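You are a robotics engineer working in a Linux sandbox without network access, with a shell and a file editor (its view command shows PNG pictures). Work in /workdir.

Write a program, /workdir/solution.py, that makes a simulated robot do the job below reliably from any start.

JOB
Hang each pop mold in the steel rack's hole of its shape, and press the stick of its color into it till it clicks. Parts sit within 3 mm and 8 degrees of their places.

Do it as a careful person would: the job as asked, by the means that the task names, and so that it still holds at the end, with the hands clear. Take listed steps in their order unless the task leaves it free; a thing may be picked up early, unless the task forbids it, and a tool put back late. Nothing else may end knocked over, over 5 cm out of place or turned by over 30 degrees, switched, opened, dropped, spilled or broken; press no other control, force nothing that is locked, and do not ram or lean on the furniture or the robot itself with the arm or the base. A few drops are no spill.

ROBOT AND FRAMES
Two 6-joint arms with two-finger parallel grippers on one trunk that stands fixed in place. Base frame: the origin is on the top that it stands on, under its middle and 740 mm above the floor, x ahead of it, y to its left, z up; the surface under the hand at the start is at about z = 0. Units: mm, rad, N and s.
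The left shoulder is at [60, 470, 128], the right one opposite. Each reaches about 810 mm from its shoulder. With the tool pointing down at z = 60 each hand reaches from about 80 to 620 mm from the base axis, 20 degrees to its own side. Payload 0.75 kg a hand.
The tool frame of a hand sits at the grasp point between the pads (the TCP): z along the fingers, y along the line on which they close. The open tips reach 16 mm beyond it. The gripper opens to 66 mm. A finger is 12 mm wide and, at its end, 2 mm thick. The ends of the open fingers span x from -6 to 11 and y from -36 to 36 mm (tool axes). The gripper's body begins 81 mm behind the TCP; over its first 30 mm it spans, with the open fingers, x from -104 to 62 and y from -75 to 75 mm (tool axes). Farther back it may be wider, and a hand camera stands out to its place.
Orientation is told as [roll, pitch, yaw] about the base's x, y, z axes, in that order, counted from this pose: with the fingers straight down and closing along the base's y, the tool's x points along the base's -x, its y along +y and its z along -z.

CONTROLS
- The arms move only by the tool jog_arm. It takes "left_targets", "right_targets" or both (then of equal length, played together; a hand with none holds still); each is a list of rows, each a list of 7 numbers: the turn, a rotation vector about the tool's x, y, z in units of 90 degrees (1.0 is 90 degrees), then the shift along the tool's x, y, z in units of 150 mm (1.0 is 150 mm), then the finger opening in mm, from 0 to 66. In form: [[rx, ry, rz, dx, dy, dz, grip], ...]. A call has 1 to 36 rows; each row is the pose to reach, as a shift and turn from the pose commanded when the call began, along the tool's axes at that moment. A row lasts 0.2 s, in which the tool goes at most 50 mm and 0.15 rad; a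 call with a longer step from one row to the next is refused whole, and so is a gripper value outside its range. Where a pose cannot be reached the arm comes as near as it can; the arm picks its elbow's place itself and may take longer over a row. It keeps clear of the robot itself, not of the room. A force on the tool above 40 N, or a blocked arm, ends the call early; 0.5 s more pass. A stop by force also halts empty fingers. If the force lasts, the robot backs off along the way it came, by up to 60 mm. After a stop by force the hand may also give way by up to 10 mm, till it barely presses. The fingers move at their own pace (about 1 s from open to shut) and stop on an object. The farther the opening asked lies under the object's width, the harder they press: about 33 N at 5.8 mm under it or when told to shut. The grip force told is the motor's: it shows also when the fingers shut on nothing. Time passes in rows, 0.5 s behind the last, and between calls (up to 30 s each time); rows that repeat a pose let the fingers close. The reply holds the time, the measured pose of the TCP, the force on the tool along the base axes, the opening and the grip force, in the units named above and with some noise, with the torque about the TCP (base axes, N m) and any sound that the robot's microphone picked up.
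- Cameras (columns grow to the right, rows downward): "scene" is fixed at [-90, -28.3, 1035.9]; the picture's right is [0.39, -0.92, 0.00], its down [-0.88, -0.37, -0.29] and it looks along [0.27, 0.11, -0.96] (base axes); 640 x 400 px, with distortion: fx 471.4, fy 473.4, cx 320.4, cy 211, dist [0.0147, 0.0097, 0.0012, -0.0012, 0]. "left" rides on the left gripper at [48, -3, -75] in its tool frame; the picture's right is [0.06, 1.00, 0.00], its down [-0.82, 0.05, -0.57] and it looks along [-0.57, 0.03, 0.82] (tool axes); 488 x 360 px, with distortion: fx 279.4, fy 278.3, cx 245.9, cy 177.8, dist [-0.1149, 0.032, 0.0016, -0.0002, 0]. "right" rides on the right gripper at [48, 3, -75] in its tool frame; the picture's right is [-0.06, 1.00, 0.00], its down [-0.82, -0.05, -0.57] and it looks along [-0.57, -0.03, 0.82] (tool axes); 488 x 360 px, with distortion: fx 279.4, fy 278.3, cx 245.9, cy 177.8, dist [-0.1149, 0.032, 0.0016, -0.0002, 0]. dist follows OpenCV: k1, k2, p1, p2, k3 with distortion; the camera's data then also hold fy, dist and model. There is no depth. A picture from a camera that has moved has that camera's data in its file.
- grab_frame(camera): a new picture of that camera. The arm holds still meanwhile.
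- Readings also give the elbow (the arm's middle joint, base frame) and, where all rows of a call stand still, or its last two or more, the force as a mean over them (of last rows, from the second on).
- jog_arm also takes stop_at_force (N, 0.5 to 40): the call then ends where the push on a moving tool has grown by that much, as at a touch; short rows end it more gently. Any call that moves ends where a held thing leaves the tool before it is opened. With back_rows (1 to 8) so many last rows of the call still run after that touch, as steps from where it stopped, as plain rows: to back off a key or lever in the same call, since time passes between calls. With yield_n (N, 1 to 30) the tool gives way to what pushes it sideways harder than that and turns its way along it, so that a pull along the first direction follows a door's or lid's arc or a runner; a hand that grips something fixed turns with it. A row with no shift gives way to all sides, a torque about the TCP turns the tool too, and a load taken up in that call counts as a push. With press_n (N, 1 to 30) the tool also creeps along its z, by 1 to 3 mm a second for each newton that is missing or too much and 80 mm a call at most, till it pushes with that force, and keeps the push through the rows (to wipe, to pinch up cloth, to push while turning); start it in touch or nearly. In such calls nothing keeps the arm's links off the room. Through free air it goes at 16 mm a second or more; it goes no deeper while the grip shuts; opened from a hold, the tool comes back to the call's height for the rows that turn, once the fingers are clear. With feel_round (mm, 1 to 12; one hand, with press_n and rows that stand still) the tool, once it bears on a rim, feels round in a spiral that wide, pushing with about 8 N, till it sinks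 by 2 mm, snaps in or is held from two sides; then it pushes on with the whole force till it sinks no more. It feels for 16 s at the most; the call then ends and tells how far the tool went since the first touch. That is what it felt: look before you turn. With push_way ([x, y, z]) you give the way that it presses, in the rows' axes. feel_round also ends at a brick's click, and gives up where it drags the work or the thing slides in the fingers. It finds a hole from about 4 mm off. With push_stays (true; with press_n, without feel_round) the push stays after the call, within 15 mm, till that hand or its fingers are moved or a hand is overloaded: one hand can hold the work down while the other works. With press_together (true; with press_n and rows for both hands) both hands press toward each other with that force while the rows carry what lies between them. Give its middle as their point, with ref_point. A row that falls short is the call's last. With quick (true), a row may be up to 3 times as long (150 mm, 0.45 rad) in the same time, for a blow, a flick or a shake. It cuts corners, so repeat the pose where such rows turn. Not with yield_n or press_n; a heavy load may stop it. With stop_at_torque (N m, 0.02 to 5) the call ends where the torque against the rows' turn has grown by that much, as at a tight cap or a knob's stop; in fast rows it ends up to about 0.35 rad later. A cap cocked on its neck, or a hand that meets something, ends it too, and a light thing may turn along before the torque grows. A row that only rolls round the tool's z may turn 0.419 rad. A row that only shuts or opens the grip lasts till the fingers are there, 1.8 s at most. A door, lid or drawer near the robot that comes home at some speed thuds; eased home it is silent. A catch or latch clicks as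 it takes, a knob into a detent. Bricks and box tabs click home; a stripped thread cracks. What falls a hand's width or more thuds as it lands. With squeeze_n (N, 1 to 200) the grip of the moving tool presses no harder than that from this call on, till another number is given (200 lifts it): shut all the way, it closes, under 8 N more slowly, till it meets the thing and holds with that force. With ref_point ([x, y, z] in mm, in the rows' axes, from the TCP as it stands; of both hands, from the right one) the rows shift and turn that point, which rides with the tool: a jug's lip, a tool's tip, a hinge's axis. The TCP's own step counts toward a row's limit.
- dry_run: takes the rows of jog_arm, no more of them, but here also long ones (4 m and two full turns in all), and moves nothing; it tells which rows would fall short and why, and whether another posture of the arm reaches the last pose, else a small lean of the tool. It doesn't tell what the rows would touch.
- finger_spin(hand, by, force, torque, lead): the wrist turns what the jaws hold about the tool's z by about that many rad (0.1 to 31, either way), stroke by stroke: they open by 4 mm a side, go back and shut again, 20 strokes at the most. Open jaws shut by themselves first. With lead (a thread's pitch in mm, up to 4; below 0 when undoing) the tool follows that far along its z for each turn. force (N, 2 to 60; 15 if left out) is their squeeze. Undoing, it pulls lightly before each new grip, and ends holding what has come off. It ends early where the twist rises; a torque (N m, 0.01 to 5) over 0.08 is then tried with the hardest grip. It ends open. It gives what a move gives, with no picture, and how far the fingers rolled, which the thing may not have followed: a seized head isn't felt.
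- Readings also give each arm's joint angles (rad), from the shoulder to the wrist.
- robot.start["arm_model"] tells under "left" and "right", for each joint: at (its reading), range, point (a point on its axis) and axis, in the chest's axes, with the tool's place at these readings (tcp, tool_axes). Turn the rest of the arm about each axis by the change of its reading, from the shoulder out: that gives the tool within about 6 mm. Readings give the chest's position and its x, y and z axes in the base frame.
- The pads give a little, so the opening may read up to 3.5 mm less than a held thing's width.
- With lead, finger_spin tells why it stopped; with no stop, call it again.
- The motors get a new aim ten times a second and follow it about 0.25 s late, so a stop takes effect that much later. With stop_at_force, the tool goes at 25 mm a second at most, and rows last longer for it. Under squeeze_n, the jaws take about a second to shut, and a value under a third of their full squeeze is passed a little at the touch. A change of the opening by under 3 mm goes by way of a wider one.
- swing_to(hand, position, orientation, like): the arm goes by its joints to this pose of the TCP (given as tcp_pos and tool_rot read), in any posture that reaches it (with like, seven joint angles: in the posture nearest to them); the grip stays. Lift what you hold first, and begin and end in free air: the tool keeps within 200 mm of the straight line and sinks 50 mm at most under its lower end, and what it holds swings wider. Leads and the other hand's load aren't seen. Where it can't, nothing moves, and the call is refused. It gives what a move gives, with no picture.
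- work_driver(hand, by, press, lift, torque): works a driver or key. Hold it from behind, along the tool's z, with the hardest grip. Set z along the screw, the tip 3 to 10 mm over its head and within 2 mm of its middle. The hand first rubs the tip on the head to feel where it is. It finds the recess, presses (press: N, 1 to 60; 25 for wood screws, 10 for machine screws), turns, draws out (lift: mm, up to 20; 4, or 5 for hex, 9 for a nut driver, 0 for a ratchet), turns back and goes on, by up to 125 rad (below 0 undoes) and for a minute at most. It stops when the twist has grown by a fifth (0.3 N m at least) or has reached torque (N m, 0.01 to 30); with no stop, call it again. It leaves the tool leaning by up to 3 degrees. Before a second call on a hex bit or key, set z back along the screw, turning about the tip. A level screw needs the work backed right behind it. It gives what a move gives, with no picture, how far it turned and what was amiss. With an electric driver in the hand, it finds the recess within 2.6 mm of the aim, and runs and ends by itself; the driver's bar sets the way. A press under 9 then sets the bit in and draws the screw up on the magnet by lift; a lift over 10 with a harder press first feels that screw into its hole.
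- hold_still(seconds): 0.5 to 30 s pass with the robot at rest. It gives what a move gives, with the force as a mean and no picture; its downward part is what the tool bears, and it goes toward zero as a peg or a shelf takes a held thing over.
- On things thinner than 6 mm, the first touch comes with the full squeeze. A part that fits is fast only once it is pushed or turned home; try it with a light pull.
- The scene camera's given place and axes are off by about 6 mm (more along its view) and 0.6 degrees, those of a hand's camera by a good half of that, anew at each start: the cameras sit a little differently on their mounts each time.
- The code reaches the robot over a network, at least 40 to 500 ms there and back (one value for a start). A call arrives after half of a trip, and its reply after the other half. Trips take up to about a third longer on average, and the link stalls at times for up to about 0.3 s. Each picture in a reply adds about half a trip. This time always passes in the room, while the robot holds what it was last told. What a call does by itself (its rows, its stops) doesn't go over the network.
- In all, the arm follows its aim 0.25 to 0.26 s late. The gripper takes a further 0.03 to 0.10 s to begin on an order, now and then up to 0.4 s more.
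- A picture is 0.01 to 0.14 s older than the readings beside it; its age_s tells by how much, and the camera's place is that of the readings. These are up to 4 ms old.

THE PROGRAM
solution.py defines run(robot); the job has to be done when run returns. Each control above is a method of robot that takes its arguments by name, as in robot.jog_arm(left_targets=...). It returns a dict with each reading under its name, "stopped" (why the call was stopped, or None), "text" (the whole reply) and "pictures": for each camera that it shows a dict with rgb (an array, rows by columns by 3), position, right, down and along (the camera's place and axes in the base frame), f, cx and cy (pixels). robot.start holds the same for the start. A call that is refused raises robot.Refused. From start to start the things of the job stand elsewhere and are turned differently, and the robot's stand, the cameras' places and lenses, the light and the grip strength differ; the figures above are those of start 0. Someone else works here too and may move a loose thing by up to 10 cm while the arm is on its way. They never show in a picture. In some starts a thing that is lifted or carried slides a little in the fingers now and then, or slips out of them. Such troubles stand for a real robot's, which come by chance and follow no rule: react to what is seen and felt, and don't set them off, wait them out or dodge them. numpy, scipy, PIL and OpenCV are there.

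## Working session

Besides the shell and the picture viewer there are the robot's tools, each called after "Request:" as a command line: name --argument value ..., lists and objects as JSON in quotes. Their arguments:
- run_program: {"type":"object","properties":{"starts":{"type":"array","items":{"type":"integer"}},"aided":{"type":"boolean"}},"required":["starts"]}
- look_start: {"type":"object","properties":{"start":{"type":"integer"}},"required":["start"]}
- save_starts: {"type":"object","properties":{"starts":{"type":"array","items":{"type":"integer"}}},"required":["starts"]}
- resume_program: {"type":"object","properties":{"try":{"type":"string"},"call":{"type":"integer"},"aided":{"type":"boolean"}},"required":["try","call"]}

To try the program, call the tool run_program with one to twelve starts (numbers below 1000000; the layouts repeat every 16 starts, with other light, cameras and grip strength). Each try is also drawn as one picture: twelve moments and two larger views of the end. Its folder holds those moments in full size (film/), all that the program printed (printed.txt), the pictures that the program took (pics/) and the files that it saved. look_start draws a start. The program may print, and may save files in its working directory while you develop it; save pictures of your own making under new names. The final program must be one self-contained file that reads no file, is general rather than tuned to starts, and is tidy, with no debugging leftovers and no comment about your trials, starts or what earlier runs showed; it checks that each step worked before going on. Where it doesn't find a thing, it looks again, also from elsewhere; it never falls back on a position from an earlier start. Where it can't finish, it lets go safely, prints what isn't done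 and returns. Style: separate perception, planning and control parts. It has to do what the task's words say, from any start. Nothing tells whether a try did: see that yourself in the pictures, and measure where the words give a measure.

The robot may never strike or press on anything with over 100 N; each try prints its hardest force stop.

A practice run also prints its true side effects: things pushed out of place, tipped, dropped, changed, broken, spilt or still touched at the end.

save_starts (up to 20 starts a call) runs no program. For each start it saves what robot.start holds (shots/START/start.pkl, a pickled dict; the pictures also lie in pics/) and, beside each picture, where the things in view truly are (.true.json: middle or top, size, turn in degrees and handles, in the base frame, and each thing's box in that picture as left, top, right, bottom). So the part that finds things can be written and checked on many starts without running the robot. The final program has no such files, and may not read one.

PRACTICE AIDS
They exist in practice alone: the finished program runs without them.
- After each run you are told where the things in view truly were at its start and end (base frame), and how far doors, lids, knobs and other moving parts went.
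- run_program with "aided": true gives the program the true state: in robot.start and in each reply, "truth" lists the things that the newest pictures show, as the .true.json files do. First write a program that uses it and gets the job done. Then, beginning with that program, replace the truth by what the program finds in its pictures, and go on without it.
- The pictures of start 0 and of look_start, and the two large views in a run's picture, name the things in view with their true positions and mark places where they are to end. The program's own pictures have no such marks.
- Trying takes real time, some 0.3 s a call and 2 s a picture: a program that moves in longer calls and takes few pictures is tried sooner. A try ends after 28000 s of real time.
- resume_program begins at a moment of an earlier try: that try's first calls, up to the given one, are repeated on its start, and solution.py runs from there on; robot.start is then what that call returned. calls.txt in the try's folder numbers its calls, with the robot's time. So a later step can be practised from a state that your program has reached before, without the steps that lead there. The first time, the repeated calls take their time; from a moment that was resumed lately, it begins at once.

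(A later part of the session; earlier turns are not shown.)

```bash
cd /workdir && wc -l src/*.py && cat src/i_job.py && cat src/h_control.py
```

```text
  172 src/a_geometry.py
  177 src/b_shapes.py
  349 src/c_perception.py
   88 src/d_calibration.py
  150 src/e_parts.py
  193 src/f_world.py
  345 src/g_planning.py
   97 src/h_control.py
  326 src/i_job.py
 1897 total


# =====================================================================================
# Control: looking and moving with the room in mind
# =====================================================================================

def trace(*words):
    pass


class Worker:
    """Moves one arm at a time along planned paths, and takes pictures with true camera poses."""

    def __init__(self, robot):
        self.rig, self.world = Rig(robot), World()
        views = {hand: View(robot.start["pictures"][hand]) for hand in HANDS}
        seats = {hand: inverse(self.rig.read(hand)) @ views[hand].told for hand in HANDS}
        self.calibration = Calibration(self.rig.arms, seats)
        self.planner = Planner(self.calibration, self.world)
        self.scene_error = np.eye(4)
        self.lens = views
        for hand in HANDS:
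            self.sight_fingers(hand, views[hand])

    def sight_fingers(self, hand, view):
        fit = fit_fingers(view, view.pose @ inverse(self.calibration.seat(hand)), self.rig.gap(hand))
        if fit.quality > 0.5:
            self.calibration.add_fingers(hand, view.pose, fit)

    def tool(self, hand):
        return self.calibration.tool(hand, self.rig.joints(hand))

    def posed(self, hand, view):
        """Give a hand's picture the camera's true pose, and what screens it."""
        tool, hold = self.tool(hand), self.world.hold
        view.pose = tool @ self.calibration.seat(hand)
        view.screens = [(tool, solid, 2.0) for solid in finger_solids(self.rig.gap(hand))]
        view.load = (tool @ inverse(hold.grasp), hold.part.solids) if hold and hold.hand == hand else None
        return view

    def view(self, hand):
        return self.posed(hand, View(self.rig.picture(hand)))

    def scene(self):
        view = View(self.rig.picture("scene"))
        view.pose = self.scene_error @ view.told
        return view

    def park_posture(self, hand, swing=0.0):
        shoulder = self.rig.arms[hand].shoulder
        side = self.rig.arms[hand].side
        return self.calibration.joints(hand, shift(*shoulder) @ turn_z(-side * swing) @ shift(210, -20 * side, 190) @ DOWN)

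    def park(self, hand, swing=0.0):
        goal = self.park_posture(hand, swing)
        if self.rig.miss(hand, goal) > 40:
            self.travel(hand, goal, alone=False)

    def travel(self, hand, goal, tolerance=None, alone=True):
        """Go to a posture by a free path. The other arm is parked first."""
        if alone:
            self.park(other(hand))
        corners = self.planner.path(hand, self.rig.joints(hand), goal, self.rig.gap(hand))
        if corners is None:
            raise Setback(f"no free path for the {hand} arm")
        self.rig.follow(hand, self.planner.steps(hand, corners, 30, 0.11))
        if tolerance:
            self.rig.settle(hand, goal, tolerance)

    def glide(self, hand, tool, tolerance=1.0, pace=9.0):
        """Move the tool in a straight line to a true pose; tells how far off it stays."""
        start = self.tool(hand)
        distance, angle = apart(start, tool)
        shares = np.linspace(0, 1, int(max(distance / pace, angle / 0.06)) + 2)
        q, leeway = self.planner.postures(hand, np.array([between(start, tool, share) for share in shares]))
        if leeway.min() < -0.05 or not np.isfinite(q).all():
            raise Setback(f"the {hand} arm cannot go straight there")
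        self.rig.follow(hand, q)
        return self.rig.settle(hand, q[-1], tolerance, tries=4 if self.rig.miss(hand, q[-1]) < 5 else 1)

    def look_at(self, hand, points, like=None, slant=0.0, **options):
        """A picture of some points from a posture near `like`, or None if the hand cannot get one."""
        like = self.rig.joints(hand) if like is None else like
        goal = self.planner.look(hand, self.posed(hand, self.lens[hand]), points, like, slant,
                                 self.rig.gap(hand), **options)
        if goal is None:
            return None
        self.travel(hand, goal)
        return self.view(hand)

    def hands_for(self, spot):
        """Both hands, the one with the nearer shoulder first."""
        return sorted(HANDS, key=lambda hand: np.linalg.norm(self.rig.arms[hand].shoulder[:2] - spot[:2]))


# =====================================================================================
# The job
# =====================================================================================

class Job(Worker):
    """Molds first, in the leaflet's order, then the sticks."""

    def do(self):
        self.look_at_room()
        self.calibrate()
        for part in PARTS:
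            self.bring_home(part)

    # ---------------------------------------------------------------------------------
    # Getting to know the room

    def look_at_room(self):
        """Find everything roughly with the scene camera, moving the arms out of its way."""
        world = self.world
        first = View(self.rig.robot.start["pictures"]["scene"])
        world.survey_furniture(first)
        views = []
        for swings in ((0, 0), (0.9, -1.0), (0.5, 0.9)):
            for hand, swing in zip(HANDS, swings):
                self.park(hand, swing)
            views.append(self.scene())
            world.survey_furniture(views[-1])
            world.survey_from_afar(views[-1])
            if len(world.poses) == len(PARTS) and {"rack", "block", "leaflet"} <= set(world.furniture):
                break
        world.survey_from_afar(first)
        trace("room", {name: pose[:2, 3] for name, pose in world.furniture.items()}, len(views),
              {part.name: (pose[:3, 3], round(lean(pose) / DEG)) for part, pose in world.poses.items()})
        if "rack" not in world.furniture:
            raise Setback("the rack was not found")

    def calibrate(self):
        """Show the rack to each hand from several postures, and solve for what the readings miss."""
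        world, calibration = self.world, self.calibration
        rough = world.furniture["rack"]
        calibration.rack_stands_at(rough)
        for hand in self.hands_for(rough[:3, 3]):
            taken, good = [], 0
            while good < 7 and len(taken) < 12:
                goal = self.planner.calibration_look(hand, taken, first=good < 2)
                if goal is None:
                    break
                taken.append(goal)
                self.travel(hand, goal)
                view, rack = self.view(hand), calibration.rack
                fit = fit_plate(view, RACK_EDGES, rack, near(rack, 2 * DEG, 10), (8, 6, 4, 3, 2, 2))
                if good < 2 or fit.quality < 0.75:
                    fit = find_rack_near(view, rack, 60 if good < 2 else 120)
                trace("cal", hand, fit.count, fit.quality, to_step(inverse(rack) @ fit.pose) / np.repeat([DEG, 1], 3))
                if fit.quality < 0.7 or fit.support < 70:
                    continue
                if good >= 3 and np.linalg.norm(fit.pose[:2, 3] - rack[:2, 3]) > 12:
                    calibration.rack_stands_at(fit.pose)
                calibration.add_rack(hand, self.rig.joints(hand), view.pose, fit)
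                calibration.solve()
                world.furniture["rack"] = calibration.rack
                good += 1
            if good < 3:
                raise Setback(f"the {hand} hand got no good look at the rack")
        x, y, angle = calibration.racks[0]
        self.scene_error = shift(x, y, RACK_TOP) @ turn_z(angle) @ inverse(rough)
        world.correct(self.scene_error)
        world.furniture["rack"] = calibration.rack
        trace("calibrated", calibration.racks, [errors / np.r_[[DEG] * 9, [1] * 6] for errors in calibration.errors.values()])

    def find(self, part):
        """Measure a part from close by. It is sought from afar, then all over the table, if it is not there."""
        world = self.world
        for attempt in range(8):
            if part not in world.poses:
                self.search(part, attempt)
            if part not in world.poses:
                continue
            pose = world.poses[part]
            upright_stick = isinstance(part, Stick) and lean(pose) < 30 * DEG
            for hand, slant in itertools.product(self.hands_for(pose[:3, 3]), (35 if upright_stick else 5, 25)):
                view = self.look_at(hand, carry(pose, part.hull), slant=slant * DEG, without=[part])
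                if view is not None:
                    if part in world.survey_closely(view):
                        trace("found", part.name, hand, world.poses[part][:3, 3], round(lean(world.poses[part]) / DEG))
                        return
                    if part not in world.poses or not world.unexplained(view, part.colour, [], 0).any():
                        break
            trace("not found", part.name, pose[:3, 3])
            world.dead_ends.append((part, pose[:3, 3]))
            world.forget(part)
        raise Setback(f"the {part.name} was not found")

    def search(self, part, attempt):
        for swings in ((0, 0), (0.9, -1.0), (0.5, 0.9)):
            for hand, swing in zip(HANDS, swings):
                self.park(hand, swing)
            self.world.survey_from_afar(self.scene())
            if part in self.world.poses:
                return

    # ---------------------------------------------------------------------------------
    # One part

    def bring_home(self, part):
        world = self.world
        shunned = []
        for _ in range(8):
            try:
                if world.hold is None:
                    self.find(part)
                    if self.is_home(part):
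                        world.placed.add(part)
                        return True
                    self.pick(part, shunned)
                self.put(part, shunned)
            except Setback as setback:
                trace("SETBACK", part.name, setback)
        return False

    def is_home(self, part):
        offset = inverse(self.world.home(part)) @ self.world.poses[part]
        sector = 2 * np.pi / part.symmetry
        twist = abs((heading(offset[:3, 0]) + sector / 2) % sector - sector / 2)
        trace("home?", part.name, offset[:3, 3], round(lean(offset) / DEG, 1), round(twist / DEG, 1))
        return np.linalg.norm(offset[:3, 3]) < 3 and lean(offset) < 5 * DEG

    def pick(self, part, shunned):
        world, rig = self.world, self.rig
        leg = self.planner.route(part, shunned)
        if leg is None:
            raise Setback(f"no way to take the {part.name}")
        hand, tool = leg.hand, leg.start @ leg.grasp
        trace("pick", part.name, hand, "slant", round(180 - lean(tool) / DEG), "tilt", round(180 - lean(leg.grasp) / DEG),
              leg.width, "to", leg.place[:3, 3], round(lean(leg.place) / DEG), leg.home)
        self.park(other(hand))
        self.travel(hand, self.calibration.joints(hand, tool @ shift(0, 0, -BACK_OFF)), tolerance=3)
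        before = world.poses[part]
        if part not in world.survey_closely(self.view(hand)) or not alike(before, world.poses[part], 6, 10 * DEG):
            raise Setback(f"the {part.name} is not where it was")
        change = world.poses[part][:3, 3] - before[:3, 3]
        tool = moved(tool, change)
        rig.grip(hand, leg.width + SPARE)
        misses = [self.glide(hand, tool @ shift(0, 0, -25), 1.2), self.glide(hand, tool, 1.0)]
        if misses[-1] > 3.5:
            self.glide(hand, tool @ shift(0, 0, -BACK_OFF), 5)
            shunned.append((hand, tool))
            raise Setback(f"the fingers did not get round the {part.name}")
        rig.grip(hand, 0)
        trace("  gripped", change, misses, rig.gap(hand), rig.state[f"{hand}_grasp_force"])
        world.forget(part)
        world.hold = Hold(hand, part, leg.grasp, leg.width)
        self.glide(hand, moved(tool, (0, 0, LIFT)), 4)
        self.check_hold()

    def check_hold(self):
        """Measure how the part sits in the fingers."""
        hold = self.world.hold
        view = self.view(hold.hand)
        view.load = None
        grasp = measure_grasp(view, self.tool(hold.hand), hold)
        if grasp is None:
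            self.world.hold = None
            self.rig.grip(hold.hand, OPEN)
            raise Setback(f"the {hold.part.name} is not in the fingers")
        trace("  hold", self.rig.gap(hold.hand), to_step(inverse(grasp) @ hold.grasp) / np.repeat([DEG, 1], 3))
        hold.grasp = grasp

    def put(self, part, shunned):
        world, rig, hold = self.world, self.rig, self.world.hold
        hand = hold.hand
        leg = self.planner.route(part, shunned)
        if leg is None:
            raise Setback(f"no place for the {part.name}")
        place = leg.place
        trace("put", part.name, place[:3, 3], leg.home)
        if leg.home:
            twist = inverse(world.home(part)) @ place
            hover = moved(place @ hold.grasp, (0, 0, LIFT))
            self.look_at_home(part, hand, hover)
            place = world.home(part) @ twist
        self.travel(hand, self.calibration.joints(hand, moved(place @ hold.grasp, (0, 0, LIFT))), tolerance=2)
        self.check_hold()
        tool = place @ hold.grasp
        if not leg.home:
            misses = [self.glide(hand, moved(tool, (0, 0, height)), 1.0) for height in (20, 1)]
        elif isinstance(part, Mold):
            misses = [self.glide(hand, moved(tool, (0, 0, height)), 0.7) for height in (70, 45, 20, 0.5)]
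        else:
            misses = [self.glide(hand, moved(tool, (0, 0, height)), 0.6) for height in (60, 25, 9)]
            self.press(hand, tool)
        trace("  down", np.array(misses), (self.tool(hand) - tool)[:3, 3], rig.state[f"{hand}_contact_force"])
        rig.grip(hand, hold.width + SPARE)
        world.hold = None
        world.note(part, place, measured=True)
        self.glide(hand, self.tool(hand) @ shift(0, 0, -BACK_OFF), 5)
        rig.grip(hand, OPEN)

    def look_at_home(self, part, hand, hover):
        world = self.world
        like = self.calibration.joints(hand, hover)
        turn = moved(hover, -hover[:3, 3])
        if isinstance(part, Mold):
            spots = RACK_EDGES.points[np.abs(RACK_EDGES.points[:, 0] - hole(part.colour)[0, 3]) < 50]
            view = self.look_at(hand, carry(world.furniture["rack"], spots[::3]), like, 15 * DEG, without=["rack"], turn=turn)
            rack = view and world.sight_rack(view)
            if rack is None:
                raise Setback("the rack is not where it was")
            trace("  rack", to_step(inverse(world.furniture["rack"]) @ rack) / np.repeat([DEG, 1], 3))
            world.move_rack(levelled(rack, rack[2, 3]))
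        else:
            mold = MOLDS[part.colour]
            view = self.look_at(hand, carry(world.poses[mold], mold.openings[0][::2]), like, 15 * DEG, without=[mold], turn=turn)
            fit = view and track_part(view, mold, world.poses[mold], world.screens(world.poses[mold][:3, 3], [mold]))
            if not fit or fit.quality < 0.5:
                raise Setback(f"the {mold.name} is not where it was")
            trace("  mold", fit.quality, fit.share, (fit.pose - world.poses[mold])[:3, 3])
            world.poses[mold] = fit.pose

    def press(self, hand, tool):
        down = (-self.tool(hand)[2, :3]).tolist()
        for force in (10, 20, 30):
            reply = self.rig.jog(hand, [np.eye(4)] * 8, press_n=force, push_way=down)
            trace("  press", force, (self.tool(hand) - tool)[:3, 3], reply[f"{hand}_contact_force"], reply["stopped"],
                  [line for line in reply["text"].split("\n") if not line.startswith(("left", "right", "time", "chest", "truth"))])
            if "click" in reply["text"]:
                break


def run(robot):
    Job(robot).do()


# =====================================================================================
# Control: moving the soft arms
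# =====================================================================================

class Setback(Exception):
    """A step did not work out. The job looks again and tries anew."""


class Rig:
    """The robot's controls, in terms of postures and true tool poses.

    The joints stick until their aim is some way ahead. So each move leads every joint by that
    much, and takes the lead back once the joint is there.
    """

    STICTION = np.array([5.0, 9.0, 5.0, 1.6, 2.0, 3.2]) * 1e-3
    ROWS = 33

    def __init__(self, robot):
        self.robot, self.state = robot, robot.start
        chest = np.array(self.state["chest position"], float)
        self.arms = {hand: Kinematics(self.state["arm_model"][hand], chest) for hand in HANDS}
        self.opening = {hand: OPEN for hand in HANDS}

    def read(self, hand):
        """The tool's pose as the motors tell it."""
        roll, pitch, yaw = self.state[f"{hand}_tool_rot"]
        return shift(*self.state[f"{hand}_tcp_pos"]) @ turn_z(yaw) @ turn_y(pitch) @ turn_x(roll) @ DOWN

    def joints(self, hand):
        """The joint readings; those reckoned from the tool's pose are the finer ones."""
        coarse = np.array(self.state[f"{hand}_joint angles"])[Kinematics.JOINTS]
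        fine = self.arms[hand].solve(self.read(hand))
        return fine if (np.abs(fine - coarse) < 0.05).all() else coarse

    def gap(self, hand):
        return self.state[f"{hand}_finger_gap"]

    def picture(self, camera):
        return self.robot.grab_frame(camera=camera)["pictures"][camera]

    def jog(self, hand, changes, **options):
        """Play changes of the tool's pose, each counted from where the call begins."""
        rows = [[*(to_step(change) / np.repeat([np.pi / 2, 150], 3)).tolist(), float(self.opening[hand])]
                for change in changes]
        try:
            self.state = self.robot.jog_arm(**{f"{hand}_targets": rows}, **options)
        except self.robot.Refused as refusal:
            raise Setback(f"the {hand} arm refused a move: {refusal}") from None
        return self.state

    def play(self, hand, postures):
        """Go through postures, one a row."""
        start = self.joints(hand)
        lead, aims = np.zeros(6), []
        for step, posture in zip(np.diff([start, *postures], axis=0), postures):
            lead = np.where(np.abs(step) * len(postures) > 5e-4, np.sign(step) * self.STICTION, lead)
            aims.append(posture + lead)
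        tools = self.arms[hand].tool(np.array([start, *aims, aims[-1], aims[-1], postures[-1]]))
        stopped = self.jog(hand, inverse(tools[0]) @ tools[1:])["stopped"]
        if stopped:
            raise Setback(f"the {hand} arm was stopped: {stopped}")

    def miss(self, hand, goal):
        """How far the fingertips and what lies just beyond them are from where a posture has them."""
        marks = np.array([[0, 0, 60], [25, 0, 10], [-25, 0, 10]], float)
        here, there = carry(self.arms[hand].tool(np.array([self.joints(hand), goal])), marks)
        return np.linalg.norm(here - there, axis=1).max()

    def follow(self, hand, postures):
        """Go along a path of postures that begins at the present one."""
        for first in range(1, len(postures), self.ROWS):
            stretch = postures[first:first + self.ROWS]
            drift = self.joints(hand) - postures[first - 1]
            self.play(hand, stretch + drift * np.clip(1 - np.arange(1, len(stretch) + 1) / min(len(stretch), 5), 0, 1)[:, None])
            if self.miss(hand, stretch[-1]) > 30:
                raise Setback(f"the {hand} arm fell short")

    def settle(self, hand, goal, tolerance, tries=5):
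        """Nudge the arm onto a nearby posture; tells how far off it stays."""
        for _ in range(tries):
            miss = self.miss(hand, goal)
            if miss < tolerance:
                break
            self.play(hand, np.linspace(self.joints(hand), goal, int(miss / 10) + 2)[1:])
        return self.miss(hand, goal)

    def grip(self, hand, opening):
        """Move the fingers and wait till they rest."""
        self.opening[hand] = float(np.clip(opening, 0, OPEN))
        for _ in range(3):
            before = self.gap(hand)
            self.jog(hand, [np.eye(4)] * 2)
            if abs(self.gap(hand) - before) < 0.5 or abs(self.gap(hand) - opening) < 1.5:
                break
```

View /workdir/runs/008_start7/film.png

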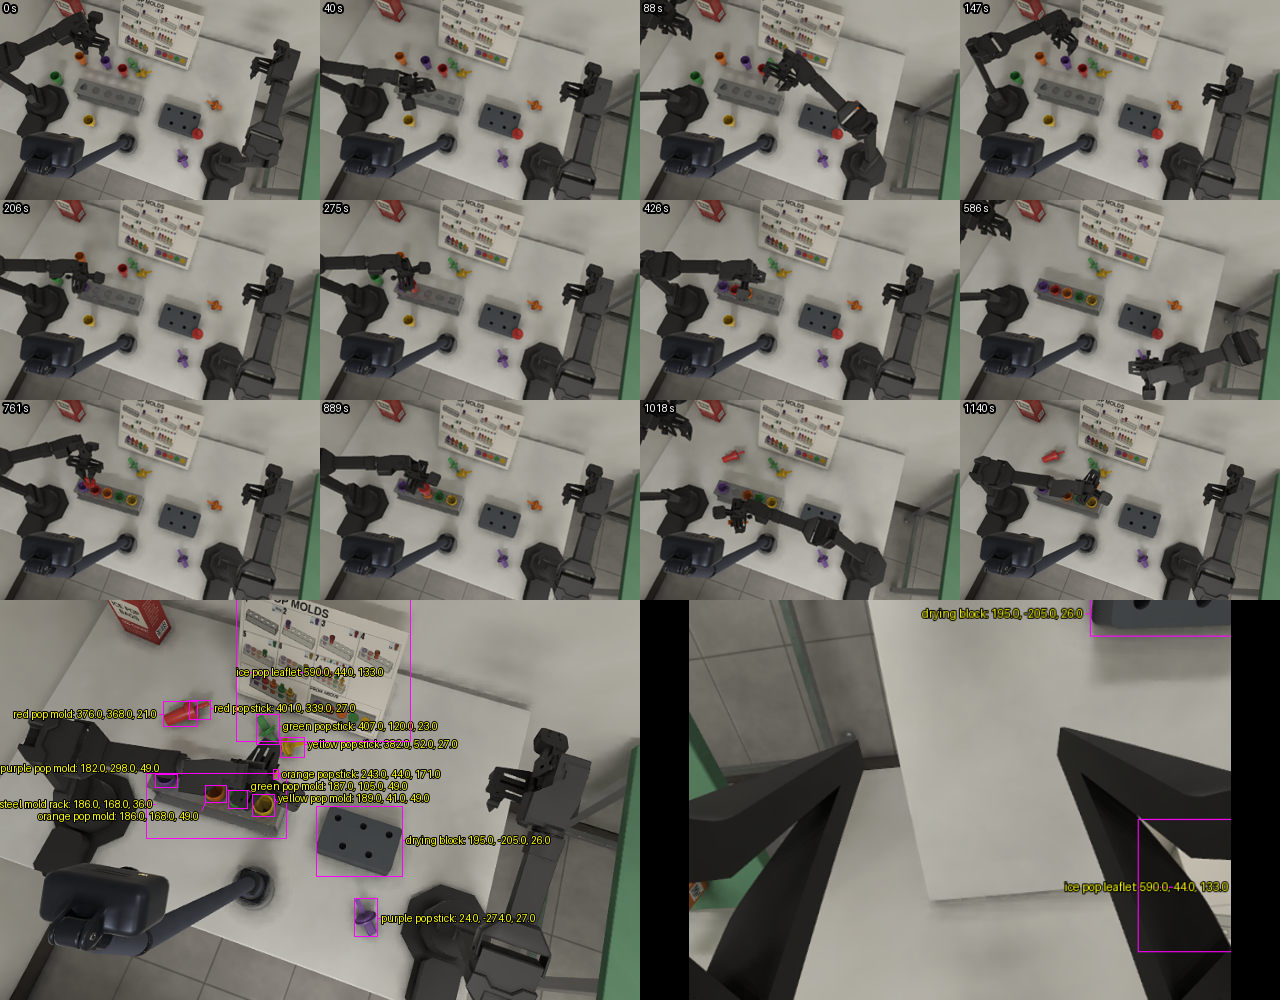

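```bash
cd /workdir && cat src/a_geometry.py src/b_shapes.py
```

```text
"""Hang five pop molds in their rack and press each mold's stick home.

The program has five parts:
  geometry    rigid poses, the arms' kinematics, the shapes of the things
  perception  finds the things in pictures and calibrates the arms on the rack
  planning    chooses grasps, places and paths that touch nothing
  control     moves the soft arms along those paths
  job         the steps of the task, each one checked before the next

Units are mm and rad. A pose is a 4 x 4 matrix, in the base frame unless said otherwise.
"""
import copy
import itertools
from dataclasses import dataclass, field

import cv2
import numpy as np
from scipy.optimize import least_squares
from scipy.spatial import ConvexHull
from scipy.spatial.transform import Rotation

HANDS = ("left", "right")
DEG = np.pi / 180


# =====================================================================================
# Geometry: poses
# =====================================================================================

def _turn_about(axis, angle):
    angle = np.asarray(angle, float)
    i, j = (axis + 1) % 3, (axis + 2) % 3
    out = np.zeros(angle.shape + (4, 4))
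    out[..., axis, axis] = out[..., 3, 3] = 1
    out[..., i, i] = out[..., j, j] = np.cos(angle)
    out[..., j, i] = np.sin(angle)
    out[..., i, j] = -np.sin(angle)
    return out


def turn_x(angle):
    return _turn_about(0, angle)


def turn_y(angle):
    return _turn_about(1, angle)


def turn_z(angle):
    return _turn_about(2, angle)


def shift(x, y, z):
    x, y, z = np.broadcast_arrays(x, y, z)
    out = np.tile(np.eye(4), x.shape + (1, 1))
    out[..., :3, 3] = np.stack([x, y, z], -1)
    return out


def inverse(pose):
    return np.linalg.inv(pose)


def carry(pose, points):
    """Points (n x 3) given in a frame, as seen from outside it."""
    return points @ np.swapaxes(pose[..., :3, :3], -1, -2) + pose[..., None, :3, 3]


def to_pose(step):
    """The pose of a six-vector: rotation vector, then shift."""
    out = np.eye(4)
    out[:3, :3] = cv2.Rodrigues(np.asarray(step[:3], float))[0]
    out[:3, 3] = step[3:]
    return out


def to_step(pose):
    return np.r_[Rotation.from_matrix(pose[:3, :3]).as_rotvec(), pose[:3, 3]]


def between(a, b, share):
    return a @ to_pose(share * to_step(inverse(a) @ b))


def apart(a, b):
    """Distance and angle between two poses."""
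    step = to_step(inverse(a) @ b)
    return np.linalg.norm(step[3:]), np.linalg.norm(step[:3])


def moved(pose, offset):
    return shift(*offset) @ pose


def levelled(pose, z):
    """The level pose at that height with the same place and heading."""
    return shift(pose[0, 3], pose[1, 3], z) @ turn_z(heading(pose[:3, 0]))


def heading(vector):
    return np.arctan2(vector[1], vector[0])


def lean(pose):
    """Angle between a frame's z axis and the vertical."""
    return np.arccos(np.clip(pose[2, 2], -1, 1))


def unit(vectors):
    return vectors / np.maximum(np.linalg.norm(vectors, axis=-1, keepdims=True), 1e-9)


def other(hand):
    return HANDS[1 - HANDS.index(hand)]


DOWN = turn_y(np.pi)


# =====================================================================================
# Geometry: kinematics of one arm
# =====================================================================================

class Kinematics:
    """A six-joint arm with a spherical wrist, built from the robot's own arm model."""

    JOINTS = [0, 1, 3, 4, 5, 6]

    def __init__(self, model, chest):
        points = np.array(model["point"], float)
        shoulder, elbow, wrist = points[1], points[3], points[5]
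        self.shoulder = shoulder + chest
        self.upper = np.linalg.norm(elbow - shoulder)
        self.fore = np.linalg.norm(wrist - elbow)
        self.hand = np.linalg.norm(np.array(model["tcp"]) - wrist)
        self.sense = np.sign(model["axis"][0][2])
        self.side = np.sign(self.shoulder[1])
        swing = self.sense * model["at"][0]
        outward = (elbow - shoulder) @ [np.cos(swing), np.sin(swing), 0]
        self.crook = np.arctan2(outward, elbow[2] - shoulder[2]) - model["at"][1]
        self.low, self.high = np.array(model["range"], float)[self.JOINTS].T

    def links(self, q):
        """Frames of the upper arm, the forearm and the tool for joint angles (... x 6)."""
        q = np.asarray(q, float)
        upper = shift(*self.shoulder) @ turn_z(self.sense * q[..., 0]) @ turn_y(q[..., 1] + self.crook)
        fore = upper @ shift(0, 0, self.upper) @ turn_y(q[..., 2] - self.crook)
        wrist = turn_z(self.sense * q[..., 3]) @ turn_y(q[..., 4]) @ turn_z(self.sense * q[..., 5])
        return upper, fore, fore @ shift(0, 0, self.fore) @ wrist @ shift(0, 0, self.hand)

    def tool(self, q):
        return self.links(q)[2]

    def solve(self, pose):
        """Joint angles for tool poses, elbow up and wrist unflipped; NaN where out of reach."""
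        wrist = pose[..., :3, 3] - self.hand * pose[..., :3, 2] - self.shoulder
        swing = np.arctan2(wrist[..., 1], wrist[..., 0])
        cosine = ((wrist ** 2).sum(-1) - self.upper ** 2 - self.fore ** 2) / (2 * self.upper * self.fore)
        bend = np.arccos(np.where(np.abs(cosine) <= 1, cosine, np.nan))
        rise = (np.arctan2(np.hypot(wrist[..., 0], wrist[..., 1]), wrist[..., 2])
                - np.arctan2(self.fore * np.sin(bend), self.upper + self.fore * np.cos(bend)))
        rest = turn_y(-rise - bend) @ turn_z(-swing) @ pose
        return np.stack([self.sense * swing, rise - self.crook, bend + self.crook,
                         self.sense * np.arctan2(rest[..., 1, 2], rest[..., 0, 2]),
                         np.arccos(np.clip(rest[..., 2, 2], -1, 1)),
                         self.sense * np.arctan2(rest[..., 2, 1], -rest[..., 2, 0])], -1)

    def leeway(self, q):
        """How far (rad) postures are from joint stops and singular postures; below 0: unusable."""
        low = np.maximum(self.low, [-1.9, -9, self.crook + 0.3, -2.2, 0.25, -9])
        high = np.minimum(self.high, [2.7, 9, 9, 2.2, 9, 9])
        return np.nan_to_num(np.minimum(q - low, high - q).min(-1), nan=-1.0)


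# =====================================================================================
# Geometry: shapes of the things
# =====================================================================================

COLOURS = ("purple", "red", "orange", "green", "yellow")      # in the order of the leaflet
HUES = dict(purple=272, red=359, orange=24, green=125, yellow=46)
SYMMETRY = dict(purple=3, red=24, orange=6, green=2, yellow=4)

# Two reaches each of: the rack's hole, the mold's top and foot, its cavity's top and floor.
CUTS = dict(purple=((19.8, 15.5), (19.8, 13.8), (16.9, 11.1), (15.3, 11.9), (16.5, 10.6)),
            red=((19.9, 19.9), (19.2, 19.2), (14.8, 14.8), (15.3, 15.3), (14.2, 14.2)),
            orange=((19.4, 19.4), (18.4, 18.4), (15.5, 15.5), (14.9, 14.9), (13.4, 13.4)),
            green=((23.5, 15.3), (22.3, 14.8), (18.2, 10.5), (18.3, 11.5), (16.8, 10.6)),
            yellow=((17.6, 21.7), (16.4, 21.0), (14.1, 19.0), (13.6, 16.9), (12.1, 16.2)))

RACK_TOP, HOLE_PITCH, BLOCK_TOP = 72.0, 64.0, 52.0
COLLAR_RADIUS, COLLAR_DEPTH, MOLD_DEPTH = 25.0, 18.0, 82.0
CAP_RADIUS, CAP_TOP, PLUG_DEPTH, HANDLE_TOP, BLADE_DEPTH = 27.0, 4.0, 6.0, 45.8, 49.8
HANDLE_HALF, BLADE_HALF = (10.8, 6.3), (5.9, 1.4)
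LEAFLET_LEAN = 27 * DEG
OPEN = 66.0                  # the fingers' widest gap
FINGERTIP = 16.5             # how far they reach along the tool's z
PINCH = (2.5, 0.0, 8.0)      # the middle of their tips' pads, in the tool's frame


def polygon(reaches):
    """The convex outline whose sides, at evenly spread directions, lie that far from the middle."""
    angles = np.arange(len(reaches)) * 2 * np.pi / len(reaches)
    normals = np.c_[np.cos(angles), np.sin(angles)]
    return np.array([np.linalg.solve(normals[[i - 1, i]], [reaches[i - 1], reaches[i]])
                     for i in range(len(reaches))])


def ellipse(a, b=None, corners=36):
    angles = np.arange(corners) * 2 * np.pi / corners
    return np.c_[a * np.cos(angles), (b or a) * np.sin(angles)]


def rectangle(a, b, bevel=0.0):
    if not bevel:
        return np.array([[a, -b], [a, b], [-a, b], [-a, -b]], float)
    corner = (a + b - bevel) / np.sqrt(2)
    return polygon([a, corner, b, corner] * 2)


def section(colour, reaches):
    """The outline that goes with a colour: triangle, circle, hexagon, oval or square."""
    if colour in ("red", "green"):
        return ellipse(*reaches, corners=24)
    return polygon(reaches * 4) if colour == "yellow" else polygon(reaches * 3) @ [[0, 1], [-1, 0]]


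def ring(outline, z):
    return np.c_[outline, np.full(len(outline), float(z))]


class Solid:
    """A convex body, given by its corners."""

    def __init__(self, *rings):
        self.corners = np.vstack(rings)
        self.planes = np.unique(np.round(ConvexHull(self.corners).equations, 5), axis=0)
        self.low, self.high = self.corners.min(0), self.corners.max(0)

    def blocks(self, eye, points, margin):
        """Which sight lines from the eye to the points pass through the body, grown by margin."""
        start = self.planes[:, :3] @ eye + self.planes[:, 3] - margin
        slope = (points - eye) @ self.planes[:, :3].T
        crossing = -start / np.where(np.abs(slope) < 1e-9, 1e-9, slope)
        enters = np.where(slope < 0, crossing, 0).max(1)
        leaves = np.where(slope >= 0, crossing, 1).min(1)
        return np.maximum(enters, 0) < np.minimum(leaves, 1)

    def distance(self, points, horizon):
        """How far points are outside the body, at the least; rough beyond the horizon."""
        gaps = np.linalg.norm(np.maximum(np.maximum(self.low - points, points - self.high), 0), axis=1)
        close = gaps < horizon
        nearest = (points[close] @ self.planes[:, :3].T + self.planes[:, 3]).max(1)
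        gaps[close] = np.where(gaps[close] > 0, np.maximum(gaps[close], nearest), nearest)
        return gaps


def box(x, y, z):
    return Solid(np.array(list(itertools.product(x, y, z)), float))


def cylinder(radius, bottom, top, corners=12):
    return Solid(ring(ellipse(radius, corners=corners), bottom), ring(ellipse(radius, corners=corners), top))


def finger_solids(gap):
    """The two fingers in the tool's frame: for each, the tapering tip and the knuckle."""
    tip = np.array([[7.5, 0, 16.5], [7.5, 1.6, 16.5], [-2.3, 0, 16.5], [-2.3, 1.6, 16.5],
                    [21, 0, -50], [21, 31, -50], [-26, 7, -50], [-26, 31, -50]])
    knuckle = np.array(list(itertools.product((-28, 27), (3, 34), (-81, -40))), float)
    return [Solid((corners + [0, gap / 2, 0]) * [1, side, 1]) for side in (-1, 1) for corners in (tip, knuckle)]


def hole(colour):
    """A hole's frame in the rack's frame."""
    return shift(HOLE_PITCH * (COLOURS.index(colour) - 2), 0, 0)


# The rack's and the block's origins are the middles of their top faces; the leaflet's is the
# middle of its foot, with y to its back.
FURNITURE = dict(
    rack=[box((-170, 170), (-40, 40), (-3, 0)), box((-170, 170), (-50, 50), (-RACK_TOP, 3 - RACK_TOP)),
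          box((-170, -158), (-40, 40), (-RACK_TOP, 0)), box((158, 170), (-40, 40), (-RACK_TOP, 0))],
    block=[box((-95, 95), (-58, 58), (-BLOCK_TOP, 0))],
    leaflet=[Solid(ring(rectangle(215, 100) + [0, 95], 0), ring(rectangle(215, 10) + [0, 138], 270))],
    carton=[cylinder(90, 0, 180)])

# The parts of the robot that never move: the camera's mast and the arms' feet.
STAND = [(np.eye(4), cylinder(52, 0, 45)), (np.eye(4), cylinder(34, 0, 110)), (np.eye(4), cylinder(24, 0, 700)),
         (np.eye(4), box((-90, 110), (-110, 110), (540, 800)))] + [
    (shift(60, 470 * side, 0), solid) for side in (-1, 1)
    for solid in (cylinder(108, 0, 22), cylinder(72, 0, 85), cylinder(58, 0, 170), box((-200, 0), (-55, 55), (0, 60)))]


class Mold:
    """Its origin is the middle of its rim, z up, turned like its hole."""

    def __init__(self, colour):
        self.colour, self.name, self.symmetry = colour, f"{colour} mold", SYMMETRY[colour]
        _, top, foot, ledge, floor = (section(colour, reaches) for reaches in CUTS[colour])
        collar, lip = ellipse(COLLAR_RADIUS), ellipse(COLLAR_RADIUS - 0.5)
        self.solids = [Solid(ring(lip, 0), ring(collar, -0.5), ring(collar, -COLLAR_DEPTH)),
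                       Solid(ring(top, -COLLAR_DEPTH), ring(foot, -MOLD_DEPTH))]
        self.openings = [ring(ellipse(21.9), 0), ring(ledge, -15), ring(floor, -79.5)]
        self.middle = np.array([0, 0, -35.0])
        self.rolls = np.arange(0, 360 / self.symmetry, 20) * DEG
        self.hull = np.vstack([ring(ellipse(COLLAR_RADIUS, corners=12), z) for z in (0, -COLLAR_DEPTH)]
                              + [ring(ellipse(20, corners=8), z) for z in (-40, -60, -MOLD_DEPTH)])
        self.standing, self.lying = rest(self, np.eye(4)), rest(self, turn_x(82 * DEG))
        self.rests = [(1.0, self.standing), (0.8, rest(self, turn_x(np.pi)))]
        self.rests += [(0.85, pose) for pose in HEADINGS @ self.lying]


class Stick:
    """Its origin is the middle of its cap's underside, z along the handle, x along the handle's width."""

    def __init__(self, colour):
        self.colour, self.name, self.symmetry = colour, f"{colour} stick", 2
        cap, lip = ellipse(CAP_RADIUS), ellipse(CAP_RADIUS - 0.5)
        handle, blade = rectangle(*HANDLE_HALF, bevel=2.5), rectangle(*BLADE_HALF)
        self.solids = [Solid(ring(lip, 0), ring(cap, 0.5), ring(cap, CAP_TOP - 0.5), ring(lip, CAP_TOP)),
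                       Solid(ring(ellipse(21.5), 0), ring(ellipse(21.5), 1 - PLUG_DEPTH),
                             ring(ellipse(20.5), -PLUG_DEPTH)),
                       Solid(ring(handle, CAP_TOP), ring(handle, HANDLE_TOP - 2.5),
                             ring(rectangle(*np.subtract(HANDLE_HALF, 2.5)), HANDLE_TOP)),
                       Solid(ring(blade, -PLUG_DEPTH), ring(blade, -BLADE_DEPTH))]
        self.openings = []
        self.middle = np.array([0, 0, 3.0])
        self.rolls = np.arange(0, 180, 30) * DEG
        self.hull = np.vstack([ring(ellipse(CAP_RADIUS, corners=12), 2), ring(handle[::2], HANDLE_TOP),
                               ring(blade, -BLADE_DEPTH), [[0, 0, -25], [0, 0, 25]]])
        edgeways = turn_z(np.pi / 2)
        self.on_handle = [rest(self, turn_x(116.3 * DEG)), rest(self, turn_x(109.5 * DEG) @ edgeways)]
        self.on_blade = [rest(self, turn_x(63 * DEG)), rest(self, turn_x(68 * DEG) @ edgeways)]
        self.rests = [(0.95, pose) for pose in HEADINGS[:12:3] @ shift(0, 0, PLUG_DEPTH)]
        for odds, lying in zip((1.0, 0.9, 0.97), self.on_handle + self.on_blade):
            self.rests += [(odds, pose) for pose in HEADINGS @ lying]


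HEADINGS = turn_z(np.arange(24) * 15 * DEG)


def rest(part, turned):
    """The pose in which a part, turned like that, touches the table."""
    return moved(turned, (0, 0, -min(carry(turned, solid.corners)[:, 2].min() for solid in part.solids)))


MOLDS = {colour: Mold(colour) for colour in COLOURS}
STICKS = {colour: Stick(colour) for colour in COLOURS}
PARTS = [*MOLDS.values(), *STICKS.values()]
```

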